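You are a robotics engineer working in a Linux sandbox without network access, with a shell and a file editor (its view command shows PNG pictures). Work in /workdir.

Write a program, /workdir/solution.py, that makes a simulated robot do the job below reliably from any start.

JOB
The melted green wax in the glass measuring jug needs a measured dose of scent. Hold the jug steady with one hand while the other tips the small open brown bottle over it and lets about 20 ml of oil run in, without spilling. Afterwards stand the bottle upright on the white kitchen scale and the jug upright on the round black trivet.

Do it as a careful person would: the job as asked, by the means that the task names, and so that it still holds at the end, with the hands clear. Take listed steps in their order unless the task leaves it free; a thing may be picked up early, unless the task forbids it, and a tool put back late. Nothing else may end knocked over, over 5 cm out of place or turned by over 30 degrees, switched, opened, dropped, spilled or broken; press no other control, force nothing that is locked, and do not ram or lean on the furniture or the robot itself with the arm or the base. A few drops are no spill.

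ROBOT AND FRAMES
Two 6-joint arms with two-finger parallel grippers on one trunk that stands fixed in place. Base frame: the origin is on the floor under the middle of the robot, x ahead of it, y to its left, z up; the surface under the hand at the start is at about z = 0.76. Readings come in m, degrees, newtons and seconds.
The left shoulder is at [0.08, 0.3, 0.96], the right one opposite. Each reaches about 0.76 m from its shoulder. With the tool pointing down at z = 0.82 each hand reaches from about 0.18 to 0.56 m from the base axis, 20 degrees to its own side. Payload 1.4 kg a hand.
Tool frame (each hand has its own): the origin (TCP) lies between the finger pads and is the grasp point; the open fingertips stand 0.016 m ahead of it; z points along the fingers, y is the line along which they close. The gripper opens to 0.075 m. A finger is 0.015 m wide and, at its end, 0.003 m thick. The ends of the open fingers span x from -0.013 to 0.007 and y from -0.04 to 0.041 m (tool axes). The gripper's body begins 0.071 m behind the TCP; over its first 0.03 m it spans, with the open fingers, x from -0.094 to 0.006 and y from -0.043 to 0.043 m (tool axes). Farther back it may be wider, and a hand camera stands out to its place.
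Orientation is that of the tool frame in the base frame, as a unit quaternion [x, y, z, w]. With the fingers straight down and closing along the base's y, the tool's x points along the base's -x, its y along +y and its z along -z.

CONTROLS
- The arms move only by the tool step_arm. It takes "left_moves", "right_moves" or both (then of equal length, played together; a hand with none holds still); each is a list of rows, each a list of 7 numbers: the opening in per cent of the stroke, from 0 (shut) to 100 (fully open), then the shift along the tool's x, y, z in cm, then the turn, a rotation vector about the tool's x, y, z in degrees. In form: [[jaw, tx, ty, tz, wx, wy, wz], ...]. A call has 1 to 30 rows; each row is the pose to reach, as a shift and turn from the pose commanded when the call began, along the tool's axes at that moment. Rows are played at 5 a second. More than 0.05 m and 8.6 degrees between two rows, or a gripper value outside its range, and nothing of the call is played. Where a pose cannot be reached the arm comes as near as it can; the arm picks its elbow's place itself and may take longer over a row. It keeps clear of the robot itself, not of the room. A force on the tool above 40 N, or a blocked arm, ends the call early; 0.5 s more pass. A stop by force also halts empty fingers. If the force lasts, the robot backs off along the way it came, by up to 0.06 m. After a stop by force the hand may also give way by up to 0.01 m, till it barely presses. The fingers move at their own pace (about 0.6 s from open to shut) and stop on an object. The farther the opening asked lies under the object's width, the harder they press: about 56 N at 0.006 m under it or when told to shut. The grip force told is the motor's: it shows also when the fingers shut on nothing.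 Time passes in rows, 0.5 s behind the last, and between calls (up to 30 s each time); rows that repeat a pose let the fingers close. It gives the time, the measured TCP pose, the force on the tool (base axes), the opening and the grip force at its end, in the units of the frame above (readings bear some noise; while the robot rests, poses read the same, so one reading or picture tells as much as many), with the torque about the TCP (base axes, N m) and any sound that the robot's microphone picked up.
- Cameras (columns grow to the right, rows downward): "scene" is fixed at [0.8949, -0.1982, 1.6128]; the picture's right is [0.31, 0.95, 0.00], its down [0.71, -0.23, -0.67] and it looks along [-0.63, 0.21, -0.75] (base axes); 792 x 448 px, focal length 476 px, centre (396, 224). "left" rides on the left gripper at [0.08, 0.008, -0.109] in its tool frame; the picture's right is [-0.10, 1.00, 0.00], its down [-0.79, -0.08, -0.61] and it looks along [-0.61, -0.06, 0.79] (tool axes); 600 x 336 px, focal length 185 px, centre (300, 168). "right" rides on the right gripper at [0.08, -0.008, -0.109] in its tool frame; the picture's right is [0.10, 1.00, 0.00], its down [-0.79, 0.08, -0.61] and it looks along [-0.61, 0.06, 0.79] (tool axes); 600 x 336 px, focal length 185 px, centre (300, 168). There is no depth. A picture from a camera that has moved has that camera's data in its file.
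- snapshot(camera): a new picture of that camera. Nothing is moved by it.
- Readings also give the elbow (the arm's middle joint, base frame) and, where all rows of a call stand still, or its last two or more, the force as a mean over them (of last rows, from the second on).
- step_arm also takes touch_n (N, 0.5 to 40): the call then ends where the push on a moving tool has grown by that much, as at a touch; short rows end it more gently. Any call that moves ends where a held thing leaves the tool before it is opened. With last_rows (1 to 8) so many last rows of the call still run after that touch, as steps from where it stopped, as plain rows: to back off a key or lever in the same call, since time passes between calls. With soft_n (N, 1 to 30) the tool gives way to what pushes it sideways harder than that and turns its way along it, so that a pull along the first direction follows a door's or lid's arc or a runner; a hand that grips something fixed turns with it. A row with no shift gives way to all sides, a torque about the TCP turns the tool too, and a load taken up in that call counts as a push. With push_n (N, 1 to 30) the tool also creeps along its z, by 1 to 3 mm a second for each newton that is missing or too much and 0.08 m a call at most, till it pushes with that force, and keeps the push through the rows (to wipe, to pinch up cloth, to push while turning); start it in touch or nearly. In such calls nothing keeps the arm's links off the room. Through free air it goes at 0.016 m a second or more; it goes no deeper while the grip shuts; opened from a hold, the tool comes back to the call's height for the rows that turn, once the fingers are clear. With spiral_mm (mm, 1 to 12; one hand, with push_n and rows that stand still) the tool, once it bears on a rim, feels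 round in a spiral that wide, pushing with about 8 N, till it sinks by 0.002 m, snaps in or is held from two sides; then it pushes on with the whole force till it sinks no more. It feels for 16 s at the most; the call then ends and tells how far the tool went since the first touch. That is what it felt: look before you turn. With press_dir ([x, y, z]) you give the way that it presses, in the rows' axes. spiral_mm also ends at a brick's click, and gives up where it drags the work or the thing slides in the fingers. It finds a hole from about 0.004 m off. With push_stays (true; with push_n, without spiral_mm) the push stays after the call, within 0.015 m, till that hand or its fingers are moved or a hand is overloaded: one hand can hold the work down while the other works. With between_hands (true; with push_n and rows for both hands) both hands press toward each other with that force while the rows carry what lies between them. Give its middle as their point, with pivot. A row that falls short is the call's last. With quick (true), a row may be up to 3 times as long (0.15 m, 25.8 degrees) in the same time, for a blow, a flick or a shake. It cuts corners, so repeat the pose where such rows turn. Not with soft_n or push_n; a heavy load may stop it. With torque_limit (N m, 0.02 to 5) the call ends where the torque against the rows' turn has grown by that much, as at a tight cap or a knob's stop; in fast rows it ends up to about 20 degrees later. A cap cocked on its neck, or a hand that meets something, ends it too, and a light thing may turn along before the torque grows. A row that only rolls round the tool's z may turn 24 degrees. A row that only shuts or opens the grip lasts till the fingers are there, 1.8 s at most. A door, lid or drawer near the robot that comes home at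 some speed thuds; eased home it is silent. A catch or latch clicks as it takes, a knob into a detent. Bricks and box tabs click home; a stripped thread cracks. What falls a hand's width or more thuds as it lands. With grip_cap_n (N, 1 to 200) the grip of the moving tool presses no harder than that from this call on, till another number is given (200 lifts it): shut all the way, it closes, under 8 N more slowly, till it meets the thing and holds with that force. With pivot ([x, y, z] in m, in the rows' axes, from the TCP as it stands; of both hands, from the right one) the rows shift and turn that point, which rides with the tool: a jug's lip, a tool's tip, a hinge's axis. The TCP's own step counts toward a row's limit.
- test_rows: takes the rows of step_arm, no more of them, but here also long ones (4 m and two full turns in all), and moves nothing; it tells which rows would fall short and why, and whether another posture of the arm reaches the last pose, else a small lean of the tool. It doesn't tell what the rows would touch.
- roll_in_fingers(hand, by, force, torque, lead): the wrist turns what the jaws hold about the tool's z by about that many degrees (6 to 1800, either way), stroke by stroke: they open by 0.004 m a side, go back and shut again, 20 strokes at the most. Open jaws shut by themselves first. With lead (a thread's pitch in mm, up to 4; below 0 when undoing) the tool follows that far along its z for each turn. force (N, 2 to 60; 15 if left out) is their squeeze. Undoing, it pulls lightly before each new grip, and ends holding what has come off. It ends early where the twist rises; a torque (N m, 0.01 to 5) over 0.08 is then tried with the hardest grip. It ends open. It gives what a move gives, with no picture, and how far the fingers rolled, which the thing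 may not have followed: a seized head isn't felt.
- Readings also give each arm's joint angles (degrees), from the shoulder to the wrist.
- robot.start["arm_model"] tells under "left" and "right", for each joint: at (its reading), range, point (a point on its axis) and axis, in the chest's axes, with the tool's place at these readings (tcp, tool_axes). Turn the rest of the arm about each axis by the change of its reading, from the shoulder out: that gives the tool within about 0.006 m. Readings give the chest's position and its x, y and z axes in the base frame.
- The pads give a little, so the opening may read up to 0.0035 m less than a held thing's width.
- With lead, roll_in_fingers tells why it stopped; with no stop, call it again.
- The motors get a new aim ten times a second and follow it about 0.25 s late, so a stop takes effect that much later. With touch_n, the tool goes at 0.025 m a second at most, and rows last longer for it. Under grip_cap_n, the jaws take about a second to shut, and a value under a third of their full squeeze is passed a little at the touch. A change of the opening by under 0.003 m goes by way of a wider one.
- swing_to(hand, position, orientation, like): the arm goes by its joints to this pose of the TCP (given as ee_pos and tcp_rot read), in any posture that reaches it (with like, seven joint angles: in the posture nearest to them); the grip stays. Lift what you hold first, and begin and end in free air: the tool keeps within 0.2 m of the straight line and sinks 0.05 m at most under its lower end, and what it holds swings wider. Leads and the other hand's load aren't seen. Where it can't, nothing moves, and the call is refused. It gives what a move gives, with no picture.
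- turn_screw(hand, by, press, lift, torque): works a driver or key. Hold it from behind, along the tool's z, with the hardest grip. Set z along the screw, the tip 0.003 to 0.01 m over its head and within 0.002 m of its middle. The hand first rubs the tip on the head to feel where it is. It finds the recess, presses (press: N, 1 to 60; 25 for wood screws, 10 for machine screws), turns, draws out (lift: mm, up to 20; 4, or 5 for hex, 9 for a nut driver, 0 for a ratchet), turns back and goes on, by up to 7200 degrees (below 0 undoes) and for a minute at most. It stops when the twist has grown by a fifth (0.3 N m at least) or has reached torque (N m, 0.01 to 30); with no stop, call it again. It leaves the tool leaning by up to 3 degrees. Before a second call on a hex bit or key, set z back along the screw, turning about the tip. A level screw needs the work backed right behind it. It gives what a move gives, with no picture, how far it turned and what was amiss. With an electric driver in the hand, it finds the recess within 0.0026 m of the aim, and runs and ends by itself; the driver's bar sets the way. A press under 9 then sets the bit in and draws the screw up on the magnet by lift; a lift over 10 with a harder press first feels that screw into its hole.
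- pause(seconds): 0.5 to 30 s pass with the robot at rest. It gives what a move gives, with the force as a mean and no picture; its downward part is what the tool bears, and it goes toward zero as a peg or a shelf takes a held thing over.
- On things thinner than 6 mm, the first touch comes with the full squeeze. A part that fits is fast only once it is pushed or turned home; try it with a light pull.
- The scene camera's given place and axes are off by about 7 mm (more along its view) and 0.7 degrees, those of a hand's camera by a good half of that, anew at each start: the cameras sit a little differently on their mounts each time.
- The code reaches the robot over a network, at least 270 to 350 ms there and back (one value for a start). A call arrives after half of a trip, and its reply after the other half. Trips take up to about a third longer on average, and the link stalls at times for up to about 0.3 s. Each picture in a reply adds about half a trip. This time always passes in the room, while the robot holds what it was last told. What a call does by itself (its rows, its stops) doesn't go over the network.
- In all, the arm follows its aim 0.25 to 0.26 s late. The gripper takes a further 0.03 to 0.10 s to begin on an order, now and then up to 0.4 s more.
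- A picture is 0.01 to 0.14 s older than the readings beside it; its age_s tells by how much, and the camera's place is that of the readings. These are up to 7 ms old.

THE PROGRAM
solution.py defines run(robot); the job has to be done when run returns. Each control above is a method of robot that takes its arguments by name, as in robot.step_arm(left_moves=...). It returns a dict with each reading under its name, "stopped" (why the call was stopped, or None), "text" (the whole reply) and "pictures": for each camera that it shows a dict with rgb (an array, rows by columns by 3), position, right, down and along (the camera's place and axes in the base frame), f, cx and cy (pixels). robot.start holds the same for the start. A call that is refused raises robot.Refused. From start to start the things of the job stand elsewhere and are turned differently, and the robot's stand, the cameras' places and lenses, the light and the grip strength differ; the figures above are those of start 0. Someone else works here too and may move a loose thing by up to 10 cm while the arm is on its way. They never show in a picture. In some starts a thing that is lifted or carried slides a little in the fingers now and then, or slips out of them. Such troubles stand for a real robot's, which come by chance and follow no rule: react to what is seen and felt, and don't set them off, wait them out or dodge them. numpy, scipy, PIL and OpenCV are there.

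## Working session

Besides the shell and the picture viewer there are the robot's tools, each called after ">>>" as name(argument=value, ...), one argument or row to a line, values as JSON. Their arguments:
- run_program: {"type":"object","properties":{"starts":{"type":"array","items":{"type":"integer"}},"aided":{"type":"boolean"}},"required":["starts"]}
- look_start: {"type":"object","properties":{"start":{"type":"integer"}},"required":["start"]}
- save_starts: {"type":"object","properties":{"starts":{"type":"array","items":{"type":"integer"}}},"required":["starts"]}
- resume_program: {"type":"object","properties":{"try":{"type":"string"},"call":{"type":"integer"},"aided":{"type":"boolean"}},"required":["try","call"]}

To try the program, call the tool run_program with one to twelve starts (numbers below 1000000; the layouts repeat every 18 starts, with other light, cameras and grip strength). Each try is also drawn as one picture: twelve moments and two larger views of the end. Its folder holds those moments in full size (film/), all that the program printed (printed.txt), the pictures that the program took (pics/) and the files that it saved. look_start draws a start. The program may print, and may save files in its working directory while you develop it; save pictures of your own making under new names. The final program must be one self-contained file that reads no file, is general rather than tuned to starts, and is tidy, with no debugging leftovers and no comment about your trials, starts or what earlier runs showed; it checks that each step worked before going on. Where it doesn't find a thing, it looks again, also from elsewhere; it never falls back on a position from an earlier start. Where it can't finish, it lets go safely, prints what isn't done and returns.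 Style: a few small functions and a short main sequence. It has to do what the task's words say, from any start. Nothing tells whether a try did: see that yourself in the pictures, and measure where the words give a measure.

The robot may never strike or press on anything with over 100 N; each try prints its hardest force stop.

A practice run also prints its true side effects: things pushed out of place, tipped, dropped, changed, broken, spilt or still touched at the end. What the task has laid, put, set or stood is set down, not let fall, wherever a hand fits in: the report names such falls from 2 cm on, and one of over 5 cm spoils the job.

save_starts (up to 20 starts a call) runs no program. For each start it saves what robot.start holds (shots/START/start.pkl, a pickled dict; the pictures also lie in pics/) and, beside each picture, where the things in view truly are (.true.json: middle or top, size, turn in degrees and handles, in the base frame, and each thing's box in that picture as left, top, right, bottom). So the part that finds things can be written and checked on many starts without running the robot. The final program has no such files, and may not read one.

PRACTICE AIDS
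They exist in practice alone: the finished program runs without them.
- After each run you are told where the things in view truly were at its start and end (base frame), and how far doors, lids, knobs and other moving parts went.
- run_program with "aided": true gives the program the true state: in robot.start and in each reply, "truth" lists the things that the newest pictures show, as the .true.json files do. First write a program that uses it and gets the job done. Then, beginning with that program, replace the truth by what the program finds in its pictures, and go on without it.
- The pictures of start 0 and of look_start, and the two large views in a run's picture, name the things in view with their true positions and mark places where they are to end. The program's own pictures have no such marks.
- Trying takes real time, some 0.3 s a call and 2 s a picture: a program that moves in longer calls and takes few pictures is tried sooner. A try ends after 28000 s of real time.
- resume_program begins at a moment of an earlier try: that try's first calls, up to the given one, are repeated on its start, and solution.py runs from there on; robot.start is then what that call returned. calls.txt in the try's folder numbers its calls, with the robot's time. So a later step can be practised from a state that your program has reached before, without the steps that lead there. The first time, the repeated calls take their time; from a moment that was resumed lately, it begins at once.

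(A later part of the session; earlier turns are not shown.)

View /tmp/m.png

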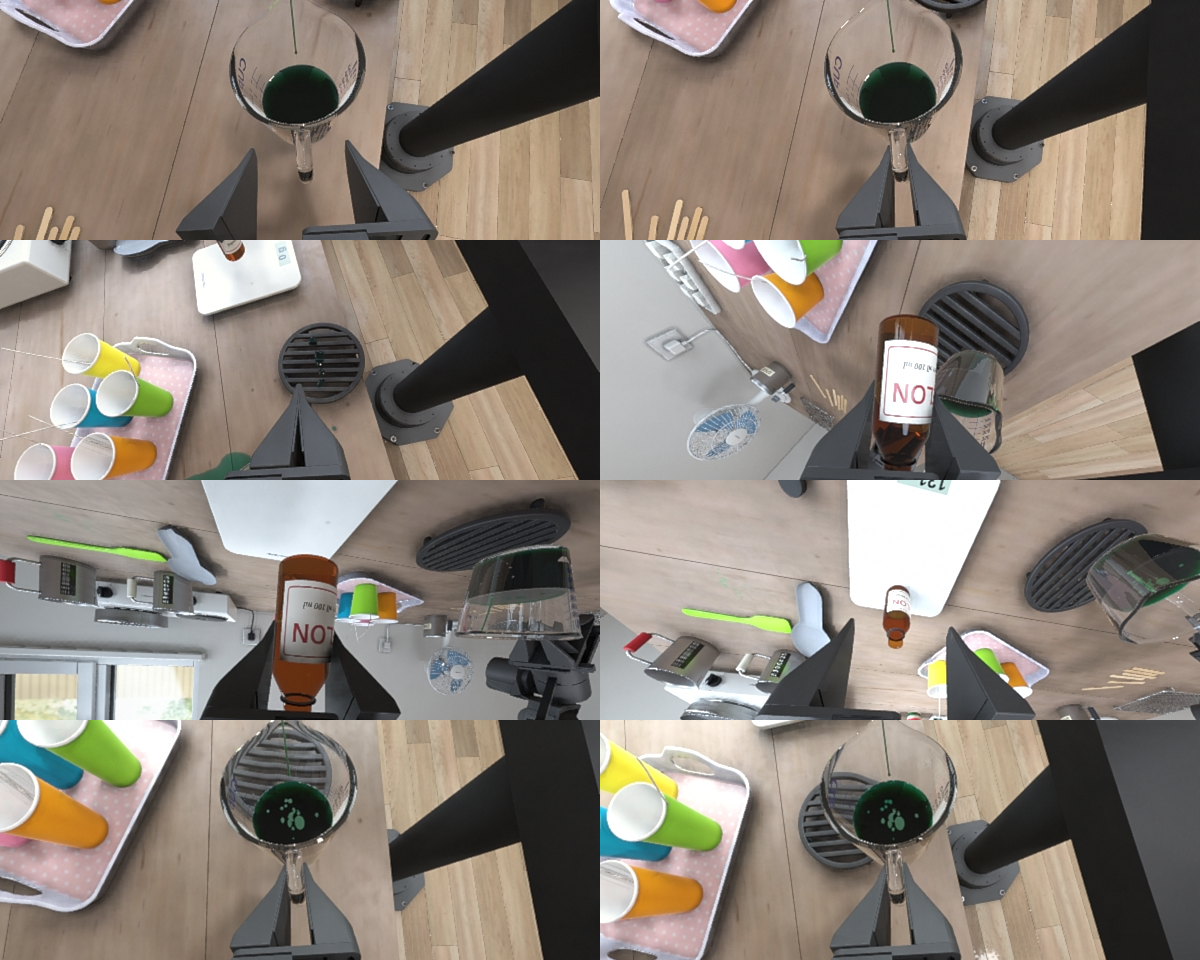

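```bash
cd /workdir; wc -l src/*.py; cat src/a_head.py src/b_vis.py
```

```text
   85 src/a_head.py
  205 src/b_vis.py
  218 src/c_arm.py
  302 src/d_job.py
   58 src/z_dev.py
  868 total
"""Dose the melted wax with about 20 ml of scent, then put the bottle on the scale and the jug on the trivet.

The right hand holds the bottle, the left hand holds the jug by its handle. Things are found by fitting
their outlines to the hand cameras' pictures. The dose is metered by the bottle's tilt: the left camera
shows where the oil begins to run, and each degree beyond that lets a known amount out.
Lengths are in metres, angles in degrees; a place is (x, y, z, yaw) in the base frame.
"""
from collections import namedtuple
from contextlib import suppress
from itertools import islice, product

import cv2
import numpy as np
from scipy.ndimage import gaussian_filter1d, map_coordinates
from scipy.optimize import least_squares
from scipy.spatial.transform import Rotation, Slerp

TABLE = 0.76
UP = np.array([0.0, 0.0, 1.0])


class Trouble(Exception):
    """A step could not be done."""


class Slipped(Trouble):
    """The thing in this arm's hand is no longer held as it was taken."""

    def __init__(self, arm):
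        super().__init__(f"the {arm.held.name} slipped in the fingers")
        self.arm = arm


# ---------------------------------------------------------------- geometry

def turn(axis, degrees):
    return Rotation.from_rotvec(np.radians(degrees) * np.asarray(axis, float)).as_matrix()


def toward(azimuth):
    return turn(UP, azimuth)[:, 0]


def azimuth_of(vector):
    return np.degrees(np.arctan2(vector[..., 1], vector[..., 0]))


def wrapped(degrees):
    return (degrees + 180) % 360 - 180


def attitude(heading, pitch):
    """Tool axes with the fingers raised by pitch from straight down, toward the heading."""
    return turn(UP, heading) @ turn([0, 1, 0], 180 - pitch)


def placed(points, place):
    """Points of a thing's own frame in the base frame, for one place or for an array of places."""
    place = np.asarray(place, float)[..., None, :]
    cos, sin = np.cos(np.radians(place[..., 3])), np.sin(np.radians(place[..., 3]))
    x, y, z = points.T
    return np.stack([cos * x - sin * y, sin * x + cos * y, z + 0 * cos], -1) + place[..., :3]


def rings(*profile):
    """Points of a turned body, from (radius, height) pairs."""
    angles = np.linspace(0, 2 * np.pi, 60, endpoint=False)
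    return np.vstack([np.c_[r * np.cos(angles), r * np.sin(angles), z + 0 * angles] for r, z in profile])


def apart(place, other):
    return np.linalg.norm((place - other)[..., :2], axis=-1)


def ramp(values, low, high):
    return np.clip((values - low) / (high - low), 0, 1)


def grid(place, **spans):
    """Places round the given one; each of x, y, z and yaw may have a (half width, step)."""
    axes = [np.arange(-round(half / step), round(half / step) + 1) * step
            for half, step in (spans.get(name, (0, 1)) for name in ('x', 'y', 'z', 'yaw'))]
    return np.stack(np.meshgrid(*axes, indexing='ij'), -1).reshape(-1, 4) + place


# ---------------------------------------------------------------- the things' shapes and looks

# parts: convex point sets; likeness: how much a pixel's colour, set against the table's, is the thing's;
# least: the score that counts as a sighting; contrast: the mix of red, green and blue that is higher
# inside its outline than outside; round: alike from all sides; grip, width: where the pads hold it.
Thing = namedtuple('Thing', 'name parts likeness least contrast round grip width', defaults=(None, None))

SURE = 0.45  # a thing counts as found when this share of its outline lies on edges
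WAX_HEIGHT, WAX_RADIUS = 0.044, 0.040
RIM_HEIGHT, RIM_RADIUS = 0.098, 0.051
BOTTLE_HEIGHT, STAND_HEIGHT = 0.113, 0.018

JUG = Thing('jug', [rings((WAX_RADIUS, WAX_HEIGHT))],
            lambda light, warm, green: ramp(light, -0.4, -0.9) * (0.3 + 0.7 * ramp(green, 0.22, 0.42)),
            0.2, (-1, 0, 0), True, np.array([0.071, 0, 0.085]), 0.012)
BOTTLE = Thing('bottle', [rings((0.018, 0), (0.021, 0.004), (0.021, 0.075), (0.019, 0.082), (0.012, 0.096)),
                          rings((0.0105, 0.096), (0.0105, BOTTLE_HEIGHT))],
               lambda light, warm, green: ramp(warm, 0.1, 0.5) * ramp(green, -0.05, -0.25),
               0.2, (0, 0, -1), True, np.array([0, 0, 0.052]), 0.041)
TRIVET = Thing('trivet', [rings((0.073, STAND_HEIGHT), (0.075, 0.015), (0.075, 0.012), (0.073, 0.0095))],
               lambda light, warm, green: ramp(light + 0.8 * warm, -0.25, -0.65),
               0.4, (-1, 0, 0), True)
SCALE = Thing('scale', [np.vstack([rings((0.018, STAND_HEIGHT), (0.018, 0.009))[::3] + [x, y, 0]
                                   for x, y in product(np.linspace(-0.092, 0.092, 7), (-0.067, 0, 0.067))])],
              lambda light, warm, green: ramp(light, -0.05, 0.25) * ramp(warm, -0.05, -0.2),
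              0.35, (0, 0, 0.7), False)
JUG_FOOT = rings((0.035, 0.004), (WAX_RADIUS, WAX_HEIGHT))
SPOUT_DRIP = np.linspace([-0.046, 0, 0.059], [-0.061, 0, 0.097], 14)
HANDLE_BEND = np.array([[0.081, 0, 0.085], [0.084, 0, 0.083], [0.086, 0, 0.079]])
FINGERTIP = np.array([[-0.027, 0.0381, -0.0145], [-0.0063, 0.0381, 0.0161], [0.0065, 0.0381, 0.016],
                      [0.0073, 0.0401, 0.016], [0.0086, 0.0442, -0.0132]])
FINGER = np.vstack([FINGERTIP, [[-0.051, 0.0381, -0.05], [0.012, 0.058, -0.05], [0.012, 0.06, -0.062]]])
FINGERTIPS = Thing('fingertips', [FINGERTIP, FINGERTIP * [1, -1, 1]],
                   lambda light, warm, green: ramp(light, 0, -0.7), 0.3, (-1, 0, 0), False)


# ---------------------------------------------------------------- seeing

class View:
    """A picture with its camera."""

    def __init__(self, picture):
        self.rgb = picture['rgb'].astype(np.float32)
        self.at = np.array(picture['position'], float)
        self.axes = np.array([picture['right'], picture['down'], picture['along']], float)
        self.f, self.centre = picture['f'], np.array([picture['cx'], picture['cy']]) - 0.5
        self.clear = np.ones(self.rgb.shape[:2], np.float32)
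        table = grid([0.42, 0, TABLE, 0], x=(0.12, 0.01), y=(0.5, 0.01))[:, :3]
        pixels = self.project(table)[self.sample(self.clear, self.project(table)) > 0]
        colours = cv2.remap(self.rgb, *np.float32(pixels.T), cv2.INTER_NEAREST)[:, 0] if len(pixels) else self.rgb[0]
        self.table_colour = np.median(colours, 0)

    def shift(self, error, about):
        """Move the camera by error: a shift, and a rotation vector about the given point."""
        rotation = Rotation.from_rotvec(error[3:]).as_matrix()
        self.at, self.axes = about + error[:3] + rotation @ (self.at - about), self.axes @ rotation.T

    def project(self, points):
        local = (points - self.at) @ self.axes.T
        return local[..., :2] / np.maximum(local[..., 2:], 1e-3) * self.f + self.centre

    @staticmethod
    def sample(image, pixels):
        return map_coordinates(image, [pixels[..., 1], pixels[..., 0]], order=1)

    def cover(self, points):
        """The pixels that a convex body covers, as ones among zeros."""
        hull = cv2.convexHull(np.int32(np.clip(self.project(points), -5000, 5000)))
        return cv2.fillConvexPoly(np.zeros_like(self.clear), hull, 1)

    def hide(self, points):
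        """Mark what lies behind a convex body as unseen."""
        self.clear *= 1 - cv2.dilate(self.cover(points), np.ones((5, 5)))

    def likeness(self, thing):
        red, green, blue = np.moveaxis(np.log((cv2.GaussianBlur(self.rgb, (0, 0), 0.8) + 8) / (self.table_colour + 8)), 2, 0)
        return thing.likeness((red + green + blue) / 3, red - blue, green - red).astype(np.float32)

    def outline(self, thing, place, spacing=2.0):
        """Points on the thing's silhouette (in its own frame) and their outward normals in the picture."""
        loops = []
        for part in thing.parts:
            part = part[(placed(part, place) - self.at) @ self.axes[2] > 0.02]
            if len(part) > 3:
                pixels = np.float32(self.project(placed(part, place)))
                corners = cv2.convexHull(pixels, clockwise=False, returnPoints=False)[:, 0]
                loops.append((part[np.r_[corners, corners[0]]], pixels[corners]))
        points, normals = [np.zeros((0, 3))], [np.zeros((0, 2))]
        for loop, hull in loops:
            run = np.r_[0, np.cumsum(np.linalg.norm(np.roll(hull, -1, 0) - hull, axis=1))]
            marks = np.linspace(0, run[-1], int(np.clip(run[-1] / spacing, 24, 240)), endpoint=False)
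            on = np.stack([np.interp(marks, run, coordinate) for coordinate in loop.T], 1)
            pixels = self.project(placed(on, place))
            along = np.roll(pixels, -1, 0) - np.roll(pixels, 1, 0)
            outer = [all(cv2.pointPolygonTest(other, tuple(pixel), True) < -1 for _, other in loops if other is not hull)
                     for pixel in pixels]
            points.append(on[outer])
            normals.append((along[:, ::-1] * [1, -1] / (np.linalg.norm(along, axis=1, keepdims=True) + 1e-9))[outer])
        return np.vstack(points), np.vstack(normals)

    def edges(self, thing, place, reach):
        """Outline points, the pixels of the strongest edge within reach of each, normals and weights."""
        points, normals = self.outline(thing, place)
        pixels = self.project(placed(points, place))
        width = int(max(2, reach))
        offsets = np.arange(-2 * reach - width, 2 * reach + width + 1) / 2
        lines = pixels[:, None] + offsets[:, None] * normals[:, None]
        signal = self.rgb @ np.float32(thing.contrast) / self.table_colour.mean()
        profiles = np.mean([self.sample(signal, lines + k * normals[:, None, ::-1] * [1, -1]) for k in (-1, 0, 1)], 0)
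        kernel = np.r_[np.ones(width), 0, -np.ones(width)] / width
        steps = np.lib.stride_tricks.sliding_window_view(profiles, len(kernel), axis=1) @ kernel
        offsets = offsets[width:-width]
        best = 1 + np.argmax((steps * np.exp(-0.3 * (offsets / reach) ** 2))[:, 1:-1], 1)
        before, peak, after = (steps[np.arange(len(best)), best + k] for k in (-1, 0, 1))
        offset = offsets[best] + np.clip(0.25 * (before - after) / np.minimum(before - 2 * peak + after, -1e-6), -0.5, 0.5)
        seen = self.sample(self.clear, lines).min(1, initial=1) > 0.99
        if thing is JUG:
            rays = self.at - placed(points, place)
            through = placed(points, place) + rays * (RIM_HEIGHT - WAX_HEIGHT) / rays[:, 2:]
            seen &= apart(through, place[:3]) < RIM_RADIUS - 0.006
        return points[seen], (pixels + offset[:, None] * normals)[seen], normals[seen], ramp(peak, 0.02, 0.15)[seen]

    def scores(self, thing, places):
        """For each place, how much more the inside of the outline looks like the thing than the outside."""
        middle = np.mean(places, 0)
        points, normals = self.outline(thing, middle, 6.0)
        if len(points) == 0:
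            return np.zeros(len(places))
        size = np.ptp(np.vstack(thing.parts)[:, 0])
        across = (normals @ self.axes[:2]) @ turn(UP, middle[3]) * np.clip(0.08 * size, 0.002, 0.01)
        places = np.array(places)
        if thing.round:
            places[:, 3] = middle[3] + azimuth_of(places[:, :3] - self.at) - azimuth_of(middle[:3] - self.at)
        inside, outside = (self.project(placed(points + side * across, places)) for side in (-1, 1))
        likeness, seen = self.likeness(thing), self.sample(self.clear, inside) * self.sample(self.clear, outside)
        gain = (self.sample(likeness, inside) - self.sample(likeness, outside)) * seen
        return gain.sum(1) / np.maximum(seen.sum(1), 0.6 * len(points))

    def peaks(self, thing, places):
        """The best few places at which the thing seems to be, well apart from each other."""
        scores = self.scores(thing, places)
        for _ in range(3):
            if scores.max() > thing.least:
                best = places[scores.argmax()]
                scores[apart(places, best) < 0.03] = 0
                yield best

    def handle_scores(self, jug):
        """For each whole degree, the signs that the jug's handle points that way.

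        The signs are the handle's dark bend and, opposite, the green run of wax under the spout.
        """
        self.hide(placed(JUG_FOOT, jug))
        places = np.c_[np.tile(jug[:3], (360, 1)), np.arange(360)]
        red, green, blue = np.moveaxis(np.log(cv2.GaussianBlur(self.rgb, (0, 0), 0.6) + 15), 2, 0)

        def stands_out(image, points, shifts, fully):
            pixels = np.array([self.project(placed(points + shift, places)) for shift in [0, *shifts, *-shifts]])
            middle, *around = self.sample(image, pixels)
            return np.mean(ramp(middle - np.max(around, 0), 0, fully) * self.sample(self.clear, pixels).min(0), 1)

        return (stands_out(2 * green - red - blue, SPOUT_DRIP, np.array([[0, 0.007, 0]]), 0.2)
                + 0.4 * stands_out(-red, HANDLE_BEND, np.array([[0.016, 0, 0], [0, 0.014, 0]]), 0.6))

    def shows_splashes(self, earlier):
        """Whether the wax has specks that an earlier view lacks; both views are in the jug's own frame."""
        now, before = (view.rgb.mean(2) / view.table_colour.mean() for view in (self, earlier))
        near = np.ones((5, 5))
        change = np.maximum(now - cv2.dilate(before, near), cv2.erode(before, near) - now)
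        wax = self.cover(rings((WAX_RADIUS - 0.005, WAX_HEIGHT))) * self.cover(rings((RIM_RADIUS - 0.009, RIM_HEIGHT)))
        return np.sum(change * wax > 0.15) >= 4


def fit(view, guesses, spread, reaches, camera_cov=1e-10 * np.eye(6), about=np.zeros(3)):
    """Fit things' places and the camera's error to the edges in a view, and move the view's camera by that.

    Returns the places, the share of each outline that met an edge, the error and its covariance.
    """
    things, start = [thing for thing, _ in guesses], np.array([place for _, place in guesses], float)
    whiten, camera = np.linalg.inv(np.linalg.cholesky(camera_cov)), (view.at, view.axes)
    unknown = np.zeros(6 + start.size)

    def apply(unknown):
        view.at, view.axes = camera
        view.shift(unknown[:6], about)
        return start + unknown[6:].reshape(start.shape) * spread

    def misses(unknown):
        return [((view.project(placed(points, place)) - pixels) * normals).sum(1)
                for (points, pixels, normals, _), place in zip(found, apply(unknown))]

    def residuals(unknown):
        miss = np.concatenate(misses(unknown)) / (0.25 * reach)
        weights = np.concatenate([edges[3] for edges in found])
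        return np.r_[0.6 * weights * np.sign(miss) * np.sqrt(np.log1p(miss ** 2)), whiten @ unknown[:6], unknown[6:]]

    for reach in reaches:
        found = [view.edges(thing, place, reach) for thing, place in zip(things, apply(unknown))]
        solution = least_squares(residuals, unknown, x_scale='jac', max_nfev=12)
        unknown = solution.x
    shares = [np.sum((np.abs(miss) < 1) & (weights > 0.5)) / max(len(miss), 40)
              for miss, (*_, weights) in zip(misses(unknown), found)]
    return apply(unknown), shares, unknown[:6], np.linalg.inv(solution.jac.T @ solution.jac)[:6, :6]
```

```bash
cd /workdir; cat src/c_arm.py
```

```text
# ---------------------------------------------------------------- moving

CAMERA = np.array([0.08, 0, -0.109])  # in the tool frame

# The held thing's foot and axes in the tool frame, the grip's width, and the place it was taken from.
Grasp = namedtuple('Grasp', 'offset axes width origin')


class Arm:
    """One arm with its camera. Its poses are true ones: the readings corrected by what the pictures showed.

    The correction has twelve numbers with a covariance: an offset for each joint, and a further shift and
    turn of the hand. Each picture of things that stand level on the table improves them.
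    """

    def __init__(self, robot, side):
        self.robot, self.side, self.reading = robot, side, robot.start
        self.jaw, self.mount, self.held, self.grasp, self.seen = 100, np.zeros(3), None, None, {}
        self.brim = None
        model, joints = robot.start['arm_model'][side], [0, 1, 3, 4, 5, 6]
        chest = np.array(robot.start['chest position'])
        self.home, self.limits, self.axes = (np.array(model[key], float)[joints] for key in ('at', 'range', 'axis'))
        self.pivots = np.array(model['point'])[joints] + chest
        self.tool = np.array(model['tcp']) + chest, Rotation.from_matrix(np.transpose(model['tool_axes'])).as_matrix()
        self.error = np.zeros(12)
        self.cov = np.diag(np.r_[np.radians([1, 1, 1.2, 4, 2, 2.5]), [0.004] * 3, np.radians([0.5] * 3)] ** 2)

    def forward(self, angles):
        """The tool's position and axes at these joint angles, and the Jacobian."""
        rotation, shift, lines = np.eye(3), np.zeros(3), []
        for axis, pivot, angle in zip(self.axes, self.pivots, angles - self.home):
            lines.append((rotation @ axis, rotation @ pivot + shift))
            step = turn(axis, angle)
            rotation, shift = rotation @ step, shift + rotation @ (pivot - step @ pivot)
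        position, (axes, pivots) = rotation @ self.tool[0] + shift, np.swapaxes(lines, 0, 1)
        return position, rotation @ self.tool[1], np.vstack([np.cross(axes, position - pivots).T, axes.T])

    def solve(self, position, axes):
        """Joint angles for a pose and their least distance from a limit (negative: out of reach)."""
        angles, weight = self.home.copy(), np.repeat([1, 0.2], 3)
        for _ in range(50):
            at, facing, jacobian = self.forward(angles)
            miss = weight * np.r_[position - at, Rotation.from_matrix(axes @ facing.T).as_rotvec()]
            if np.linalg.norm(miss) < 5e-4:
                angles = wrapped(angles - self.limits.mean(1)) + self.limits.mean(1)
                return angles, np.min([angles - self.limits[:, 0], self.limits[:, 1] - angles])
            jacobian *= weight[:, None]
            step = np.degrees(jacobian.T @ np.linalg.solve(jacobian @ jacobian.T + 1e-4 * np.eye(6), miss))
            angles += step * min(1, 20 / np.abs(step).max())
            angles[2] = np.clip(angles[2], *self.limits[2])
        return angles, -np.inf

    def margin(self, *poses):
        return min(self.solve(*pose)[1] for pose in poses)

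    def bearing(self, place):
        """The direction from the shoulder to a place."""
        return azimuth_of(place[:3] - self.pivots[0])

    def effect(self, angles=None):
        """The matrix that turns the twelve error numbers into the hand's shift and turn."""
        angles = np.delete(self.reading[self.side + '_joint angles'], 2) if angles is None else angles
        jacobian = self.forward(angles)[2]
        jacobian[:3] -= self.forward(self.home)[2][:3]
        return np.hstack([jacobian, np.eye(6)])

    def read_pose(self):
        return np.array(self.reading[self.side + '_ee_pos']), Rotation.from_quat(self.reading[self.side + '_tcp_rot']).as_matrix()

    def pose(self):
        (position, axes), error = self.read_pose(), self.effect() @ self.error
        return position + error[:3], Rotation.from_rotvec(error[3:]).as_matrix() @ axes

    @property
    def width(self):
        return self.reading[self.side + '_grip_width']

    def play(self, rows, **options):
        self.reading = self.robot.step_arm(**{self.side + '_moves': [[self.jaw, *map(float, row)] for row in rows]}, **options)
        if self.held and self.width < self.grasp.width - 0.005:
            raise Slipped(self)
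        if self.reading['stopped']:
            raise Trouble(f"the {self.side} arm was stopped: {self.reading['stopped']}")

    def follow(self, poses, speed=0.15):
        """Go smoothly through the poses, at about that many metres a second."""
        path = [self.read_pose()]
        for position, axes in poses:
            error = self.effect(self.solve(position, axes)[0]) @ self.error
            path.append((position - error[:3], Rotation.from_rotvec(-error[3:]).as_matrix() @ axes))
        positions, turns = np.array([pose[0] for pose in path]), Rotation.from_matrix([pose[1] for pose in path])
        lengths = np.maximum(np.linalg.norm(np.diff(positions, axis=0), axis=1), 0.25 * (turns[1:] * turns[:-1].inv()).magnitude())
        run = np.r_[0, np.cumsum(lengths + 1e-6)]
        count = int(np.ceil(run[-1] / speed * 5 * np.pi / 2)) + 1
        marks = np.minimum(run[-1] * (1 - np.cos(np.linspace(0, np.pi, count + 1))) / 2, run[-1])
        positions, turns = np.stack([np.interp(marks, run, x) for x in positions.T], 1), Slerp(run, turns)(marks)
        for first in range(0, count, 30):
            rest, back = slice(first + 1, first + 31), turns[first].inv()
            self.play(np.c_[100 * back.apply(positions[rest] - positions[first]), (back * turns[rest]).as_rotvec(degrees=True)])
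        self.cov[6:, 6:] += np.diag(np.repeat([0.005, 0.012], 3) ** 2) * run[-1]

    def move(self, position, axes, within=0.006, speed=0.15):
        """Go to a pose, and make up for what the soft joints leave undone."""
        for _ in range(5):
            self.follow([(position, axes)], speed)
            at, facing = self.pose()
            if max(np.linalg.norm(at - position), 0.12 * Rotation.from_matrix(axes @ facing.T).magnitude()) < within:
                break

    def rise(self, height):
        """Go straight up to that height of the tool, if it is lower."""
        position, axes = self.pose()
        if position[2] < height:
            self.move(np.r_[position[:2], height], axes, within=0.012)

    def grip(self, jaw):
        self.jaw, self.held = jaw, None
        self.play(np.zeros((4, 6)), grip_cap_n=70)

    def view(self):
        """A new picture, with its camera where it is thought to be and the gripper masked."""
        view = View(self.robot.snapshot(camera=self.side)['pictures'][self.side])
        position, axes = self.read_pose()
        view.at += axes @ self.mount
        for side in (1, -1):
            view.hide((FINGER + [0, (self.width - 0.075) / 2, 0]) * [1, side, 1] @ axes.T + position)
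        view.clear[222:] = 0
        view.shift(self.effect() @ self.error, position)
        return view

    def find_mount(self):
        """Find where the camera really sits on the hand from the open fingertips, against two backgrounds."""
        view, (position, axes) = View(self.robot.snapshot(camera=self.side)['pictures'][self.side]), self.read_pose()
        view.rgb = np.maximum(view.rgb, self.robot.start['pictures'][self.side]['rgb'])
        view.at, view.axes = (view.at - position) @ axes, view.axes @ axes
        shifts = grid(np.zeros(4), x=(0.008, 0.001), y=(0.008, 0.001), z=(0.016, 0.004))
        shifts[:, :3] = shifts[:, :3] @ view.axes
        guess = shifts[view.scores(FINGERTIPS, shifts).argmax()]
        (shift,), (share,), _, _ = fit(view, [(FINGERTIPS, guess)], [0.005, 0.005, 0.005, 0], (4, 3, 2, 2))
        if share > SURE:
            self.mount = -shift[:3]

    def locate(self, view, guesses, span_x, span_y=None):
        """Find things near their guessed places, and learn the arm's error from them."""
        effect, (position, axes), camera = self.effect(), self.pose(), (view.at, view.axes)
        before, step = effect @ self.cov @ effect.T, 0.004 if span_x < 0.1 else 0.006
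        if self.held:
            body = JUG_FOOT if self.held is JUG else BOTTLE.parts[0]
            view.hide((body @ self.grasp.axes.T + self.grasp.offset) @ axes.T + position)

        def fitted(sightings):
            view.at, view.axes = camera
            return fit(view, sightings, [0.015, 0.015, 0, 8], (7, 5, 3, 2, 2), before, position)

        found = []
        for thing, guess in guesses:
            view.at, view.axes = camera
            peaks = list(view.peaks(thing, grid(guess, x=(span_x, step), y=(span_y or span_x, step))))
            found += islice(((thing, peak) for peak in peaks if fitted([(thing, peak)])[1][0] > SURE), 1)
        while found:
            places, shares, error, after = fitted(found)
            if min(shares) > SURE:
                gain = self.cov @ effect.T @ np.linalg.inv(before)
                self.error, self.cov = self.error + gain @ error, self.cov - gain @ (before - after) @ gain.T
                found = {thing.name: place for (thing, _), place in zip(found, places)}
                self.seen |= found
                return found
            found.pop(np.argmin(shares))
        return {}

    def take(self, thing, place):
        """Shut the fingers on a thing that stands at that place; the pads centre it and set it square."""
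        self.grip(0)
        if abs(self.width - thing.width) > 0.005:
            raise Trouble(f"the fingers missed the {thing.name}")
        position, axes = self.pose()
        up, side = UP @ axes * [1, 0, 1], np.sign(toward(place[3] + 90) @ axes) * [0, 1, 0]
        up /= np.linalg.norm(up)
        self.held = thing
        self.grasp = Grasp((place[:3] - position) @ axes * [1, 0, 1], np.c_[np.cross(side, up), side, up], self.width, place)

    def check_grip(self):
        """See how far the held thing has slid, and allow for it. Returns the view in the thing's own frame."""
        self.play(np.zeros((1, 6)))
        view, (position, axes), (offset, inner, *_) = self.view(), self.pose(), self.grasp
        view.at, view.axes = ((view.at - position) @ axes - offset) @ inner, view.axes @ axes @ inner
        places = grid([0, 0, -0.02, 0], x=(0.024, 0.004), z=(0.04, 0.002))
        guess = places[view.scores(self.held, places).argmax()]
        (slide,), (share,), _, _ = fit(view, [(self.held, guess)], [0.006, 0.003, 0.006, 0], (7, 5, 3, 2, 2))
        if share > SURE and np.linalg.norm(slide) > 0.006:
            offset = offset + inner @ slide[:3]
            if self.held is JUG:
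                # The jug does not slide along: it swings down about the line between the pads.
                wax, was = (foot + WAX_HEIGHT * inner[:, 2] for foot in (offset, self.grasp.offset))
                inner = turn([0, 1, 0], azimuth_of(wax[[2, 0]]) - azimuth_of(was[[2, 0]])) @ inner
                offset = wax - WAX_HEIGHT * inner[:, 2]
            self.grasp = self.grasp._replace(offset=offset, axes=inner)
            if np.linalg.norm(offset @ inner + self.held.grip) > 0.016 or abs(inner[2, 2]) < 0.37:
                raise Slipped(self)
        return view

    def place_of_held(self):
        position, axes = self.pose()
        return np.r_[position + axes @ self.grasp.offset, azimuth_of(axes @ self.grasp.axes[:, 0])]

    def tilt_of_held(self):
        return np.degrees(np.arccos(min(1, UP @ self.pose()[1] @ self.grasp.axes[:, 2])))

    def pose_to_hold(self, place, tilt=np.eye(3)):
        """The tool's pose that puts the held thing at a place, tilted about its foot."""
        axes = tilt @ turn(UP, place[3]) @ self.grasp.axes.T
        return place[:3] - axes @ self.grasp.offset, axes

    def carry(self, place, height, within=0.008):
        """Bring the held thing, upright, to that height over a place."""
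        self.move(*self.pose_to_hold(place + [0, 0, height, 0]), within, speed=0.1)
```

```bash
cd /workdir; cat src/d_job.py; cat src/z_dev.py
```

```text
# ---------------------------------------------------------------- finding and taking

VIEWPOINTS = {'left': [(0.40, 0.22, -15, 5), (0.34, 0.12, 0, 0), (0.34, 0.33, -25, 5), (0.47, 0.2, -10, 15)],
              'right': [(0.40, -0.16, 20, 15), (0.40, -0.05, 10, 10), (0.34, -0.26, 30, 10), (0.33, -0.1, 10, 5)]}
CARRY_HEIGHT = 0.045
BOTTLE_PITCH = 55
HOLD_PITCH, HOLD_TURN = -46, 117  # the jug is carried from the side, its handle turned this far left of the arm


def survey(arm, *wanted):
    """Look over the table from above, from one viewpoint after another, till the wanted things are found."""
    things, found = {thing.name: thing for thing in (*wanted, TRIVET, SCALE)}.values(), {}
    for x, y, heading, pitch in VIEWPOINTS[arm.side]:
        arm.rise(TABLE + 0.19)
        arm.move(np.array([x, y, TABLE + 0.24]), attitude(heading, pitch), within=0.03)
        if not arm.mount.any():
            arm.find_mount()
        found |= arm.locate(arm.view(), [(thing, np.array([0.44, y, TABLE, 0])) for thing in things], 0.19, 0.36)
        if arm.mount.any() and all(thing.name in found for thing in wanted):
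            return found[wanted[0].name]
    raise Trouble("cannot see the " + " and the ".join(thing.name for thing in wanted))


def see_again(arm, view, thing, place, span):
    found = arm.locate(view, [(thing, place)], span)
    if not found:
        raise Trouble(f"the {thing.name} is not where it should be")
    return np.r_[found[thing.name][:3], place[3]]


def take_bottle(arm):
    """Grip the bottle round its body, and hold it ready over the scale."""
    bottle = survey(arm, BOTTLE, SCALE)
    bottle[3] = arm.bearing(bottle)
    axes = attitude(bottle[3], BOTTLE_PITCH)
    arm.move(bottle[:3] + BOTTLE.grip - 0.13 * axes[:, 2] + 0.06 * UP, axes, within=0.015)
    for gap in (0.13, 0.08, 0.04, 0):
        arm.move(bottle[:3] + BOTTLE.grip - gap * axes[:, 2], axes, within=0.004 + gap / 12, speed=0.08)
        bottle = see_again(arm, arm.view(), BOTTLE, bottle, 0.012 + gap / 6)
    arm.take(BOTTLE, bottle)
    arm.carry(bottle, CARRY_HEIGHT)
    arm.check_grip()
    arm.carry(spot_on(arm, SCALE), 0.03, within=0.02)


def clear_best(scores):
    """The direction with the best score, if it stands well above all others."""
    best = np.argmax(gaussian_filter1d(scores, 2, mode='wrap'))
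    return best if scores[best] > scores[np.abs(wrapped(np.arange(360) - best)) > 20].max() + 0.25 else None


def find_jug(arm):
    """The jug's place with its handle's direction, from as many close views as it takes."""
    jug, scores = survey(arm, JUG, TRIVET), np.zeros(360)
    for count, (swing, distance) in enumerate([(-30, 0.24), (35, 0.24), (0, 0.21), (-60, 0.26), (70, 0.26)]):
        attitudes = [attitude(arm.bearing(jug) + swing, pitch) for pitch in range(-16, 41, 8)]
        poses = [(jug[:3] + WAX_HEIGHT * UP - axes @ (distance * turn([0, 1, 0], -22)[:, 2] + CAMERA), axes) for axes in attitudes]
        arm.move(*max(poses, key=lambda pose: min(8, arm.margin(pose))), within=0.03)
        view = arm.view()
        found = arm.locate(view, [(JUG, jug)], 0.12)
        if found:
            scores *= apart(found['jug'], jug) < 0.03
            jug = found['jug']
            scores += view.handle_scores(jug)
            if count and clear_best(scores) is not None:
                return np.r_[jug[:3], clear_best(scores)]
    raise Trouble("cannot see the jug's handle")


def handle_pose(jug, pitch, reverse=False, above=0.0):
    """The pose that pinches the handle's top bar; reversed, the hand faces the other way."""
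    return placed(JUG.grip[None], jug)[0] + above * UP, attitude(jug[3] + 180 * reverse, pitch)


def take_handle(arm, jug, pitch, reverse=False):
    position, axes = arm.pose()
    over = handle_pose(jug, 10 if reverse else pitch, reverse, 0.07)
    headings = [wrapped(azimuth_of(facing[:, 1]) - 90 - arm.bearing(jug)) for facing in (axes, over[1])]
    arm.follow([((position + over[0]) / 2 + 0.01 * UP, attitude(arm.bearing(jug) + np.mean(headings), max(pitch, 10))), over])
    arm.move(*over, within=0.01, speed=0.08)
    view = arm.view()
    jug = see_again(arm, view, JUG, jug, 0.03)
    handle = clear_best(view.handle_scores(jug))
    if handle is not None:
        if abs(wrapped(handle - jug[3])) > 20:
            raise Trouble("the jug's handle is not where it should be")
        jug[3] += wrapped(handle - jug[3])
    for above in (0.04, 0):
        arm.move(*handle_pose(jug, pitch, reverse, above), within=0.003 + above / 10, speed=0.08)
        jug[:3] = arm.locate(arm.view(), [(JUG, jug)], 0.012).get('jug', jug)[:3]
    arm.take(JUG, jug)


def turning_path(arm, jug, reverse):
    """Places through which the jug turns, beside the trivet, till its handle points to the left."""
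    goal = np.array([np.clip(jug[0], 0.38, 0.47), max(jug[1], arm.seen['trivet'][1] + 0.15), TABLE, 0])
    goal[3] = arm.bearing(goal) + HOLD_TURN - 6
    most = 60 if reverse else 300
    way = np.r_[(goal - jug)[:3], most - (jug[3] - goal[3] + most) % 360]
    return [jug + way * np.r_[[min(1, 3 * share)] * 3, share] for share in np.linspace(0, 1, 13)]


def turn_jug(arm, jug):
    """Turn the jug round by its handle, gripped from above in whichever way the arm can follow."""
    def room(style):
        poses = [handle_pose(place, *style) for place in turning_path(arm, jug, style[1])[::3]]
        return min(6, arm.margin(handle_pose(jug, *style, 0.07), *poses))

    pitch, reverse = max([(10, False), (20, False), (27, True), (27, False), (35, True)], key=room)
    take_handle(arm, jug, pitch, reverse)
    path = turning_path(arm, arm.grasp.origin, reverse)
    arm.follow([arm.pose_to_hold(place + [0, 0, 0.018, 0]) for place in path], 0.1)
    set_down(arm, path[-1])
    return path[-1]


def take_jug(arm):
    """Grip the jug's handle from the side, after turning the jug where that needs it, and lift it."""
    jug = find_jug(arm)
    if arm.margin(handle_pose(jug, HOLD_PITCH), handle_pose(jug, HOLD_PITCH, above=0.07)) < 5:
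        jug = turn_jug(arm, jug)
    take_handle(arm, jug, HOLD_PITCH)
    arm.carry(arm.grasp.origin, CARRY_HEIGHT)
    arm.check_grip()


# ---------------------------------------------------------------- pouring

POUR_PLACE = np.array([0.43, 0.03, TABLE, 78])
POUR_WAY, POUR_SPIN = 135, 45  # where the bottle's mouth points, and how far right of that the hand heads
BRIM_TILTS = 77, 82            # the range of tilts in which the oil begins to run
DOSE_TILT = 20 / 3.4           # beyond the brim each degree lets 3.4 ml out


def pour_pose(arm, jug, tilt):
    """The tool's pose with the bottle tipped that far and its lip over the jug."""
    height, back = (np.interp(tilt, [0, 30, 50, 60, 70, 78, 85], values) for values in (
        [0.14, 0.115, 0.08, 0.067, 0.056, 0.048, 0.04], [0.09, 0.05, 0.025, 0.012, 0.01, 0.01, 0.01]))
    tipped, way = turn(toward(POUR_WAY + 90), tilt), toward(POUR_WAY)
    lip = jug[:3] + (RIM_HEIGHT + height) * UP - back * way
    return arm.pose_to_hold(np.r_[lip - tipped @ (BOTTLE_HEIGHT * UP + 0.009 * way), POUR_WAY - POUR_SPIN], tipped)


def tip(arm, jug, goal):
    """Tip the bottle over the jug, forward or back, to that tilt."""
    tilts = np.linspace(arm.tilt_of_held(), goal, 8)[1:]
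    arm.follow([pour_pose(arm, jug, tilt) for tilt in tilts], 0.08)


def find_brim(left, right, jug):
    """Tip the bottle on in small steps; returns the tilt at which the first oil reaches the wax."""
    earlier = left.check_grip()
    for aim in np.arange(BRIM_TILTS[0] - 1, BRIM_TILTS[1] + DOSE_TILT / 2, 0.5):
        dry = right.tilt_of_held()
        right.follow([pour_pose(right, jug, aim)], 0.05)
        view = left.check_grip()
        if view.shows_splashes(earlier) and right.tilt_of_held() > BRIM_TILTS[0]:
            return np.clip((dry + right.tilt_of_held()) / 2, *BRIM_TILTS)
        earlier = view
    raise Trouble("no oil is seen to run into the jug")


def dose(left, right):
    """Hold the jug up in the middle and let the dose of oil run in."""
    if not right.held:
        take_bottle(right)
    if not left.held:
        take_jug(left)
    left.carry(POUR_PLACE, CARRY_HEIGHT)
    left.check_grip()
    left.carry(POUR_PLACE, CARRY_HEIGHT)
    jug = left.place_of_held()
    right.check_grip()
    right.rise(pour_pose(right, jug, 0)[0][2])
    right.move(*pour_pose(right, jug, 0), within=0.01)
    try:
        tip(right, jug, 45)
        jug = right.locate(right.view(), [(JUG, jug), (TRIVET, left.seen['trivet'])], 0.03).get('jug', jug)
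        right.check_grip()
        tip(right, jug, BRIM_TILTS[0] - 4)
        right.move(*pour_pose(right, jug, BRIM_TILTS[0] - 3), within=0.004, speed=0.05)
        right.brim = right.brim or find_brim(left, right, jug)
        for _ in range(30):
            short = right.brim + DOSE_TILT - right.tilt_of_held()
            if short < 0.25:
                break
            right.follow([pour_pose(right, jug, right.tilt_of_held() + np.clip(short / 2, 0.3, 1))], 0.05)
            left.check_grip()
        else:
            raise Trouble("the bottle cannot be tipped far enough")
        right.play(np.zeros((25, 6)))
    finally:
        tip(right, jug, 0)


# ---------------------------------------------------------------- putting down

def spot_on(arm, stand):
    """The place for the arm's load on the scale's pan or on the trivet, as last seen."""
    place = arm.seen[stand.name]
    middle = place[:3] + STAND_HEIGHT * UP + (0.012 * toward(place[3]) if stand is SCALE else 0)
    return np.r_[middle, arm.bearing(middle) + (0 if stand is SCALE else HOLD_TURN)]


def set_down(arm, place):
    """Lower the held thing onto the place below it, till it gets there or stops sinking, and let go."""
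    if arm.place_of_held()[2] > place[2] + 0.012:
        arm.follow([arm.pose_to_hold(place + [0, 0, 0.008, 0])], 0.05)
    heights = [arm.place_of_held()[2] - place[2]]
    while heights[-1] > 0 and (len(heights) < 5 or heights[-5] - heights[-1] > 0.001 or heights[-1] > 0.008):
        if len(heights) > 15:
            raise Trouble(f"something is in the way under the {arm.held.name}")
        arm.play([np.r_[-0.3 * UP @ arm.pose()[1], 0, 0, 0]] * 2)
        heights.append(arm.place_of_held()[2] - place[2])
    let_go(arm)


def let_go(arm):
    """Open the fingers and draw the hand away, back from the bottle or up from the jug."""
    arm.grip(100)
    position, axes = arm.pose()
    if arm.side == 'right' and position[2] < TABLE + 0.15:
        arm.move(position - 0.09 * axes[:, 2], axes, within=0.02, speed=0.08)
    arm.rise(TABLE + 0.16)


def put_on(arm, thing, stand, take, glances):
    """Stand the thing on the scale or the trivet, after another look at that, and see that it stands there."""
    if not arm.held:
        take(arm)
    for x, y, height in glances:
        place = spot_on(arm, stand) + [x, y, 0, 0]
        arm.carry(np.r_[place[:3], arm.bearing(place) + (HOLD_TURN if thing is JUG else 0)], height, within=0.02)
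        if arm.locate(arm.view(), [(stand, arm.seen[stand.name])], 0.12):
            break
    else:
        raise Trouble(f"cannot see the {stand.name}")
    place = spot_on(arm, stand)
    arm.carry(place, 0.03, within=0.015)
    arm.check_grip()
    arm.carry(place, 0.025, within=0.005)
    set_down(arm, place)
    for back, height in ((0.08, 0.18), (0.04, 0.18), (0.14, 0.2)):
        arm.rise(TABLE + 0.2)
        arm.move(place[:3] - back * toward(arm.bearing(place)) + height * UP, attitude(arm.bearing(place), 12), within=0.03)
        found = arm.locate(arm.view(), [(thing, place), (stand, arm.seen[stand.name])], 0.04)
        if thing.name in found:
            return
    raise Trouble(f"the {thing.name} is not seen standing on the {stand.name}")


def put_back(arm):
    """Stand what the hand still holds where it was taken from, and let go."""
    if arm.held is BOTTLE and 0.01 < arm.width < BOTTLE.width - 0.005:
        arm.grasp = arm.grasp._replace(offset=-0.1 * arm.grasp.axes[:, 2], width=arm.width)  # held by its neck
    if not arm.held or arm.width < arm.grasp.width - 0.005:
        return let_go(arm)
    here = arm.place_of_held()
    if apart(here, arm.grasp.origin) > 0.03:
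        arm.carry(np.r_[here[:2], TABLE, here[3]], CARRY_HEIGHT)
        arm.carry(arm.grasp.origin, CARRY_HEIGHT)
        here = arm.grasp.origin
    set_down(arm, np.r_[here[:2], TABLE, here[3]])


# ---------------------------------------------------------------- the job

def make_room(left, right, trouble):
    """After a trouble: loads go to where they wait, one that slipped is put back, empty hands draw away."""
    slipped = trouble.arm if isinstance(trouble, Slipped) else None
    if right.held and right is not slipped:
        right.carry(spot_on(right, SCALE), 0.03, within=0.02)
    if left.held and left is not slipped:
        left.carry(left.grasp.origin, CARRY_HEIGHT)
    for arm in (left, right):
        if arm is slipped or not arm.held:
            put_back(arm)


def run(robot):
    left, right = Arm(robot, 'left'), Arm(robot, 'right')
    steps = {"dose the wax": lambda: dose(left, right),
             "stand the bottle on the scale": lambda: put_on(
                 right, BOTTLE, SCALE, take_bottle, [(-0.1, 0, 0.1), (-0.14, 0.05, 0.06), (-0.06, -0.06, 0.13)]),
             "stand the jug on the trivet": lambda: put_on(
                 left, JUG, TRIVET, take_jug, [(0, 0.1, 0.03), (-0.06, 0.05, 0.04), (0, -0.05, 0.04)])}
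    trouble = None
    for _ in range(7):
        try:
            if trouble:
                make_room(left, right, trouble)
            for name in list(steps):
                steps[name]()
                del steps[name]
            return
        except (Trouble, robot.Refused) as error:
            trouble = error
            print(f"Trouble: {trouble}")
    for arm in (left, right):
        with suppress(Trouble, robot.Refused):
            put_back(arm)
    print("Not done: " + "; ".join(steps))


# ---- DEV ONLY
import pickle, traceback, sys
LOG = []
TRUTH = {}
class Spy:
    def __init__(self, robot):
        self.robot, self.start, self.Refused = robot, robot.start, robot.Refused
        self.last = robot.start; self.take(robot.start); LOG.append(('start', None, robot.start))
    def take(self, reply):
        for t in reply.get('truth') or []:
            if 'centre' not in t: continue
            c = np.array(t['centre'], float); y = t.get('yaw', 0); n = t['name']
            if n == 'glass measuring jug': TRUTH['jug'] = np.r_[c + 0.02 * toward(y) - 0.049 * UP, wrapped(y + 180), t.get('tilt', 0)]
            if n == 'trivet': TRUTH['trivet'] = np.r_[c - 0.009 * UP, 0, 0]
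            if n == 'kitchen scale': TRUTH['scale'] = np.r_[c - 0.009 * UP, wrapped(y + 90), 0]
            if n == 'fragrance oil bottle': TRUTH['bottle'] = np.r_[c - 0.0565 * UP, 0, t.get('tilt', 0)]
    def step_arm(self, **k):
        self.last = self.robot.step_arm(**k); LOG.append(('step', k, {a: b for a, b in self.last.items() if a != 'truth'})); return self.last
    def snapshot(self, **k):
        r = self.robot.snapshot(**k); self.take(r); LOG.append(('snap', k, {**self.last, **r})); return r
TEXT = []
def note(tag, arm, found, extra=''):
    LOG.append(('note', tag, dict(side=arm.side, error=arm.error.copy(), cov=arm.cov.copy(), mount=arm.mount, found={k: v.copy() for k, v in found.items()}, grasp=arm.grasp and tuple(arm.grasp), held=arm.held and arm.held.name, truth=dict(TRUTH))))
    with np.printoptions(precision=0, suppress=True, linewidth=200):
        TEXT.append(' '.join(['%5.1f #%d %s %-12s' % (arm.robot.last['time_s'], sum(l[0] == 'snap' for l in LOG) - 1, arm.side[0], tag), 'w%.1f' % (1000 * arm.width), extra,
              *['| %s z%.0f' % (n, 1000 * (p[2] - TABLE)) + (' off %s t%.0f' % ((p[:3] - TRUTH[n][:3]) * 1000, TRUTH[n][4]) + (' az%+.0f' % wrapped(p[3] - TRUTH[n][3]) if n == 'jug' else '') if n in TRUTH else '') for n, p in found.items()]]))
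def _wrap(owner, name, after):
    f = getattr(owner, name) if owner else globals()[name]
    def g(*a, **k):
        who = sys._getframe(1).f_code.co_name
        if who == 'see_again': who = sys._getframe(2).f_code.co_name
        try: r = f(*a, **k)
        except Exception as e:
            if owner: TEXT.append('   !! %s in %s/%s' % (e, who, name))
            raise
        after(who, r, *a); return r
    setattr(owner, name, g) if owner else globals().__setitem__(name, g)
_wrap(Arm, 'locate', lambda who, r, arm, *a: note(who, arm, r))
_wrap(Arm, 'take', lambda who, r, arm, thing, place: note('take', arm, {thing.name: arm.place_of_held()}, 'F%.0f tcp %s' % (arm.reading[arm.side + '_grasp_force'], np.round(-1000 * arm.grasp.offset @ arm.grasp.axes))))
ARMS = {}
_wrap(Arm, '__init__', lambda who, r, arm, robot, side: ARMS.__setitem__(side, arm))
_wrap(Arm, 'check_grip', lambda who, r, arm: note('grip/' + who, arm, {arm.held.name: arm.place_of_held()}, 'tilt %.1f' % arm.tilt_of_held() + (' btilt %.2f (%s)' % (ARMS['right'].tilt_of_held(), TRUTH.get('bottle', [0] * 5)[4]) if ARMS['right'].held and ARMS['right'].tilt_of_held() > 60 else '')))
_wrap(None, 'find_jug', lambda who, r, arm: note('HANDLE', arm, {'jug': r}))
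_wrap(None, 'find_brim', lambda who, r, *a: TEXT.append('BRIM %.2f' % r))
_let_go = let_go
def let_go(arm):
    if arm.held:
        if TRUTH: arm.robot.snapshot(camera=arm.side)
        note('release', arm, {arm.held.name: arm.place_of_held()}, 'Fz %.1f' % arm.reading[arm.side + '_force'][2])
    _let_go(arm)
_run = run
def run(robot):
    try:
        _run(Spy(robot))
    finally:
        pickle.dump(LOG, open('log.pkl', 'wb')); open('notes.txt', 'w').write('\n'.join(TEXT) + '\n')
```

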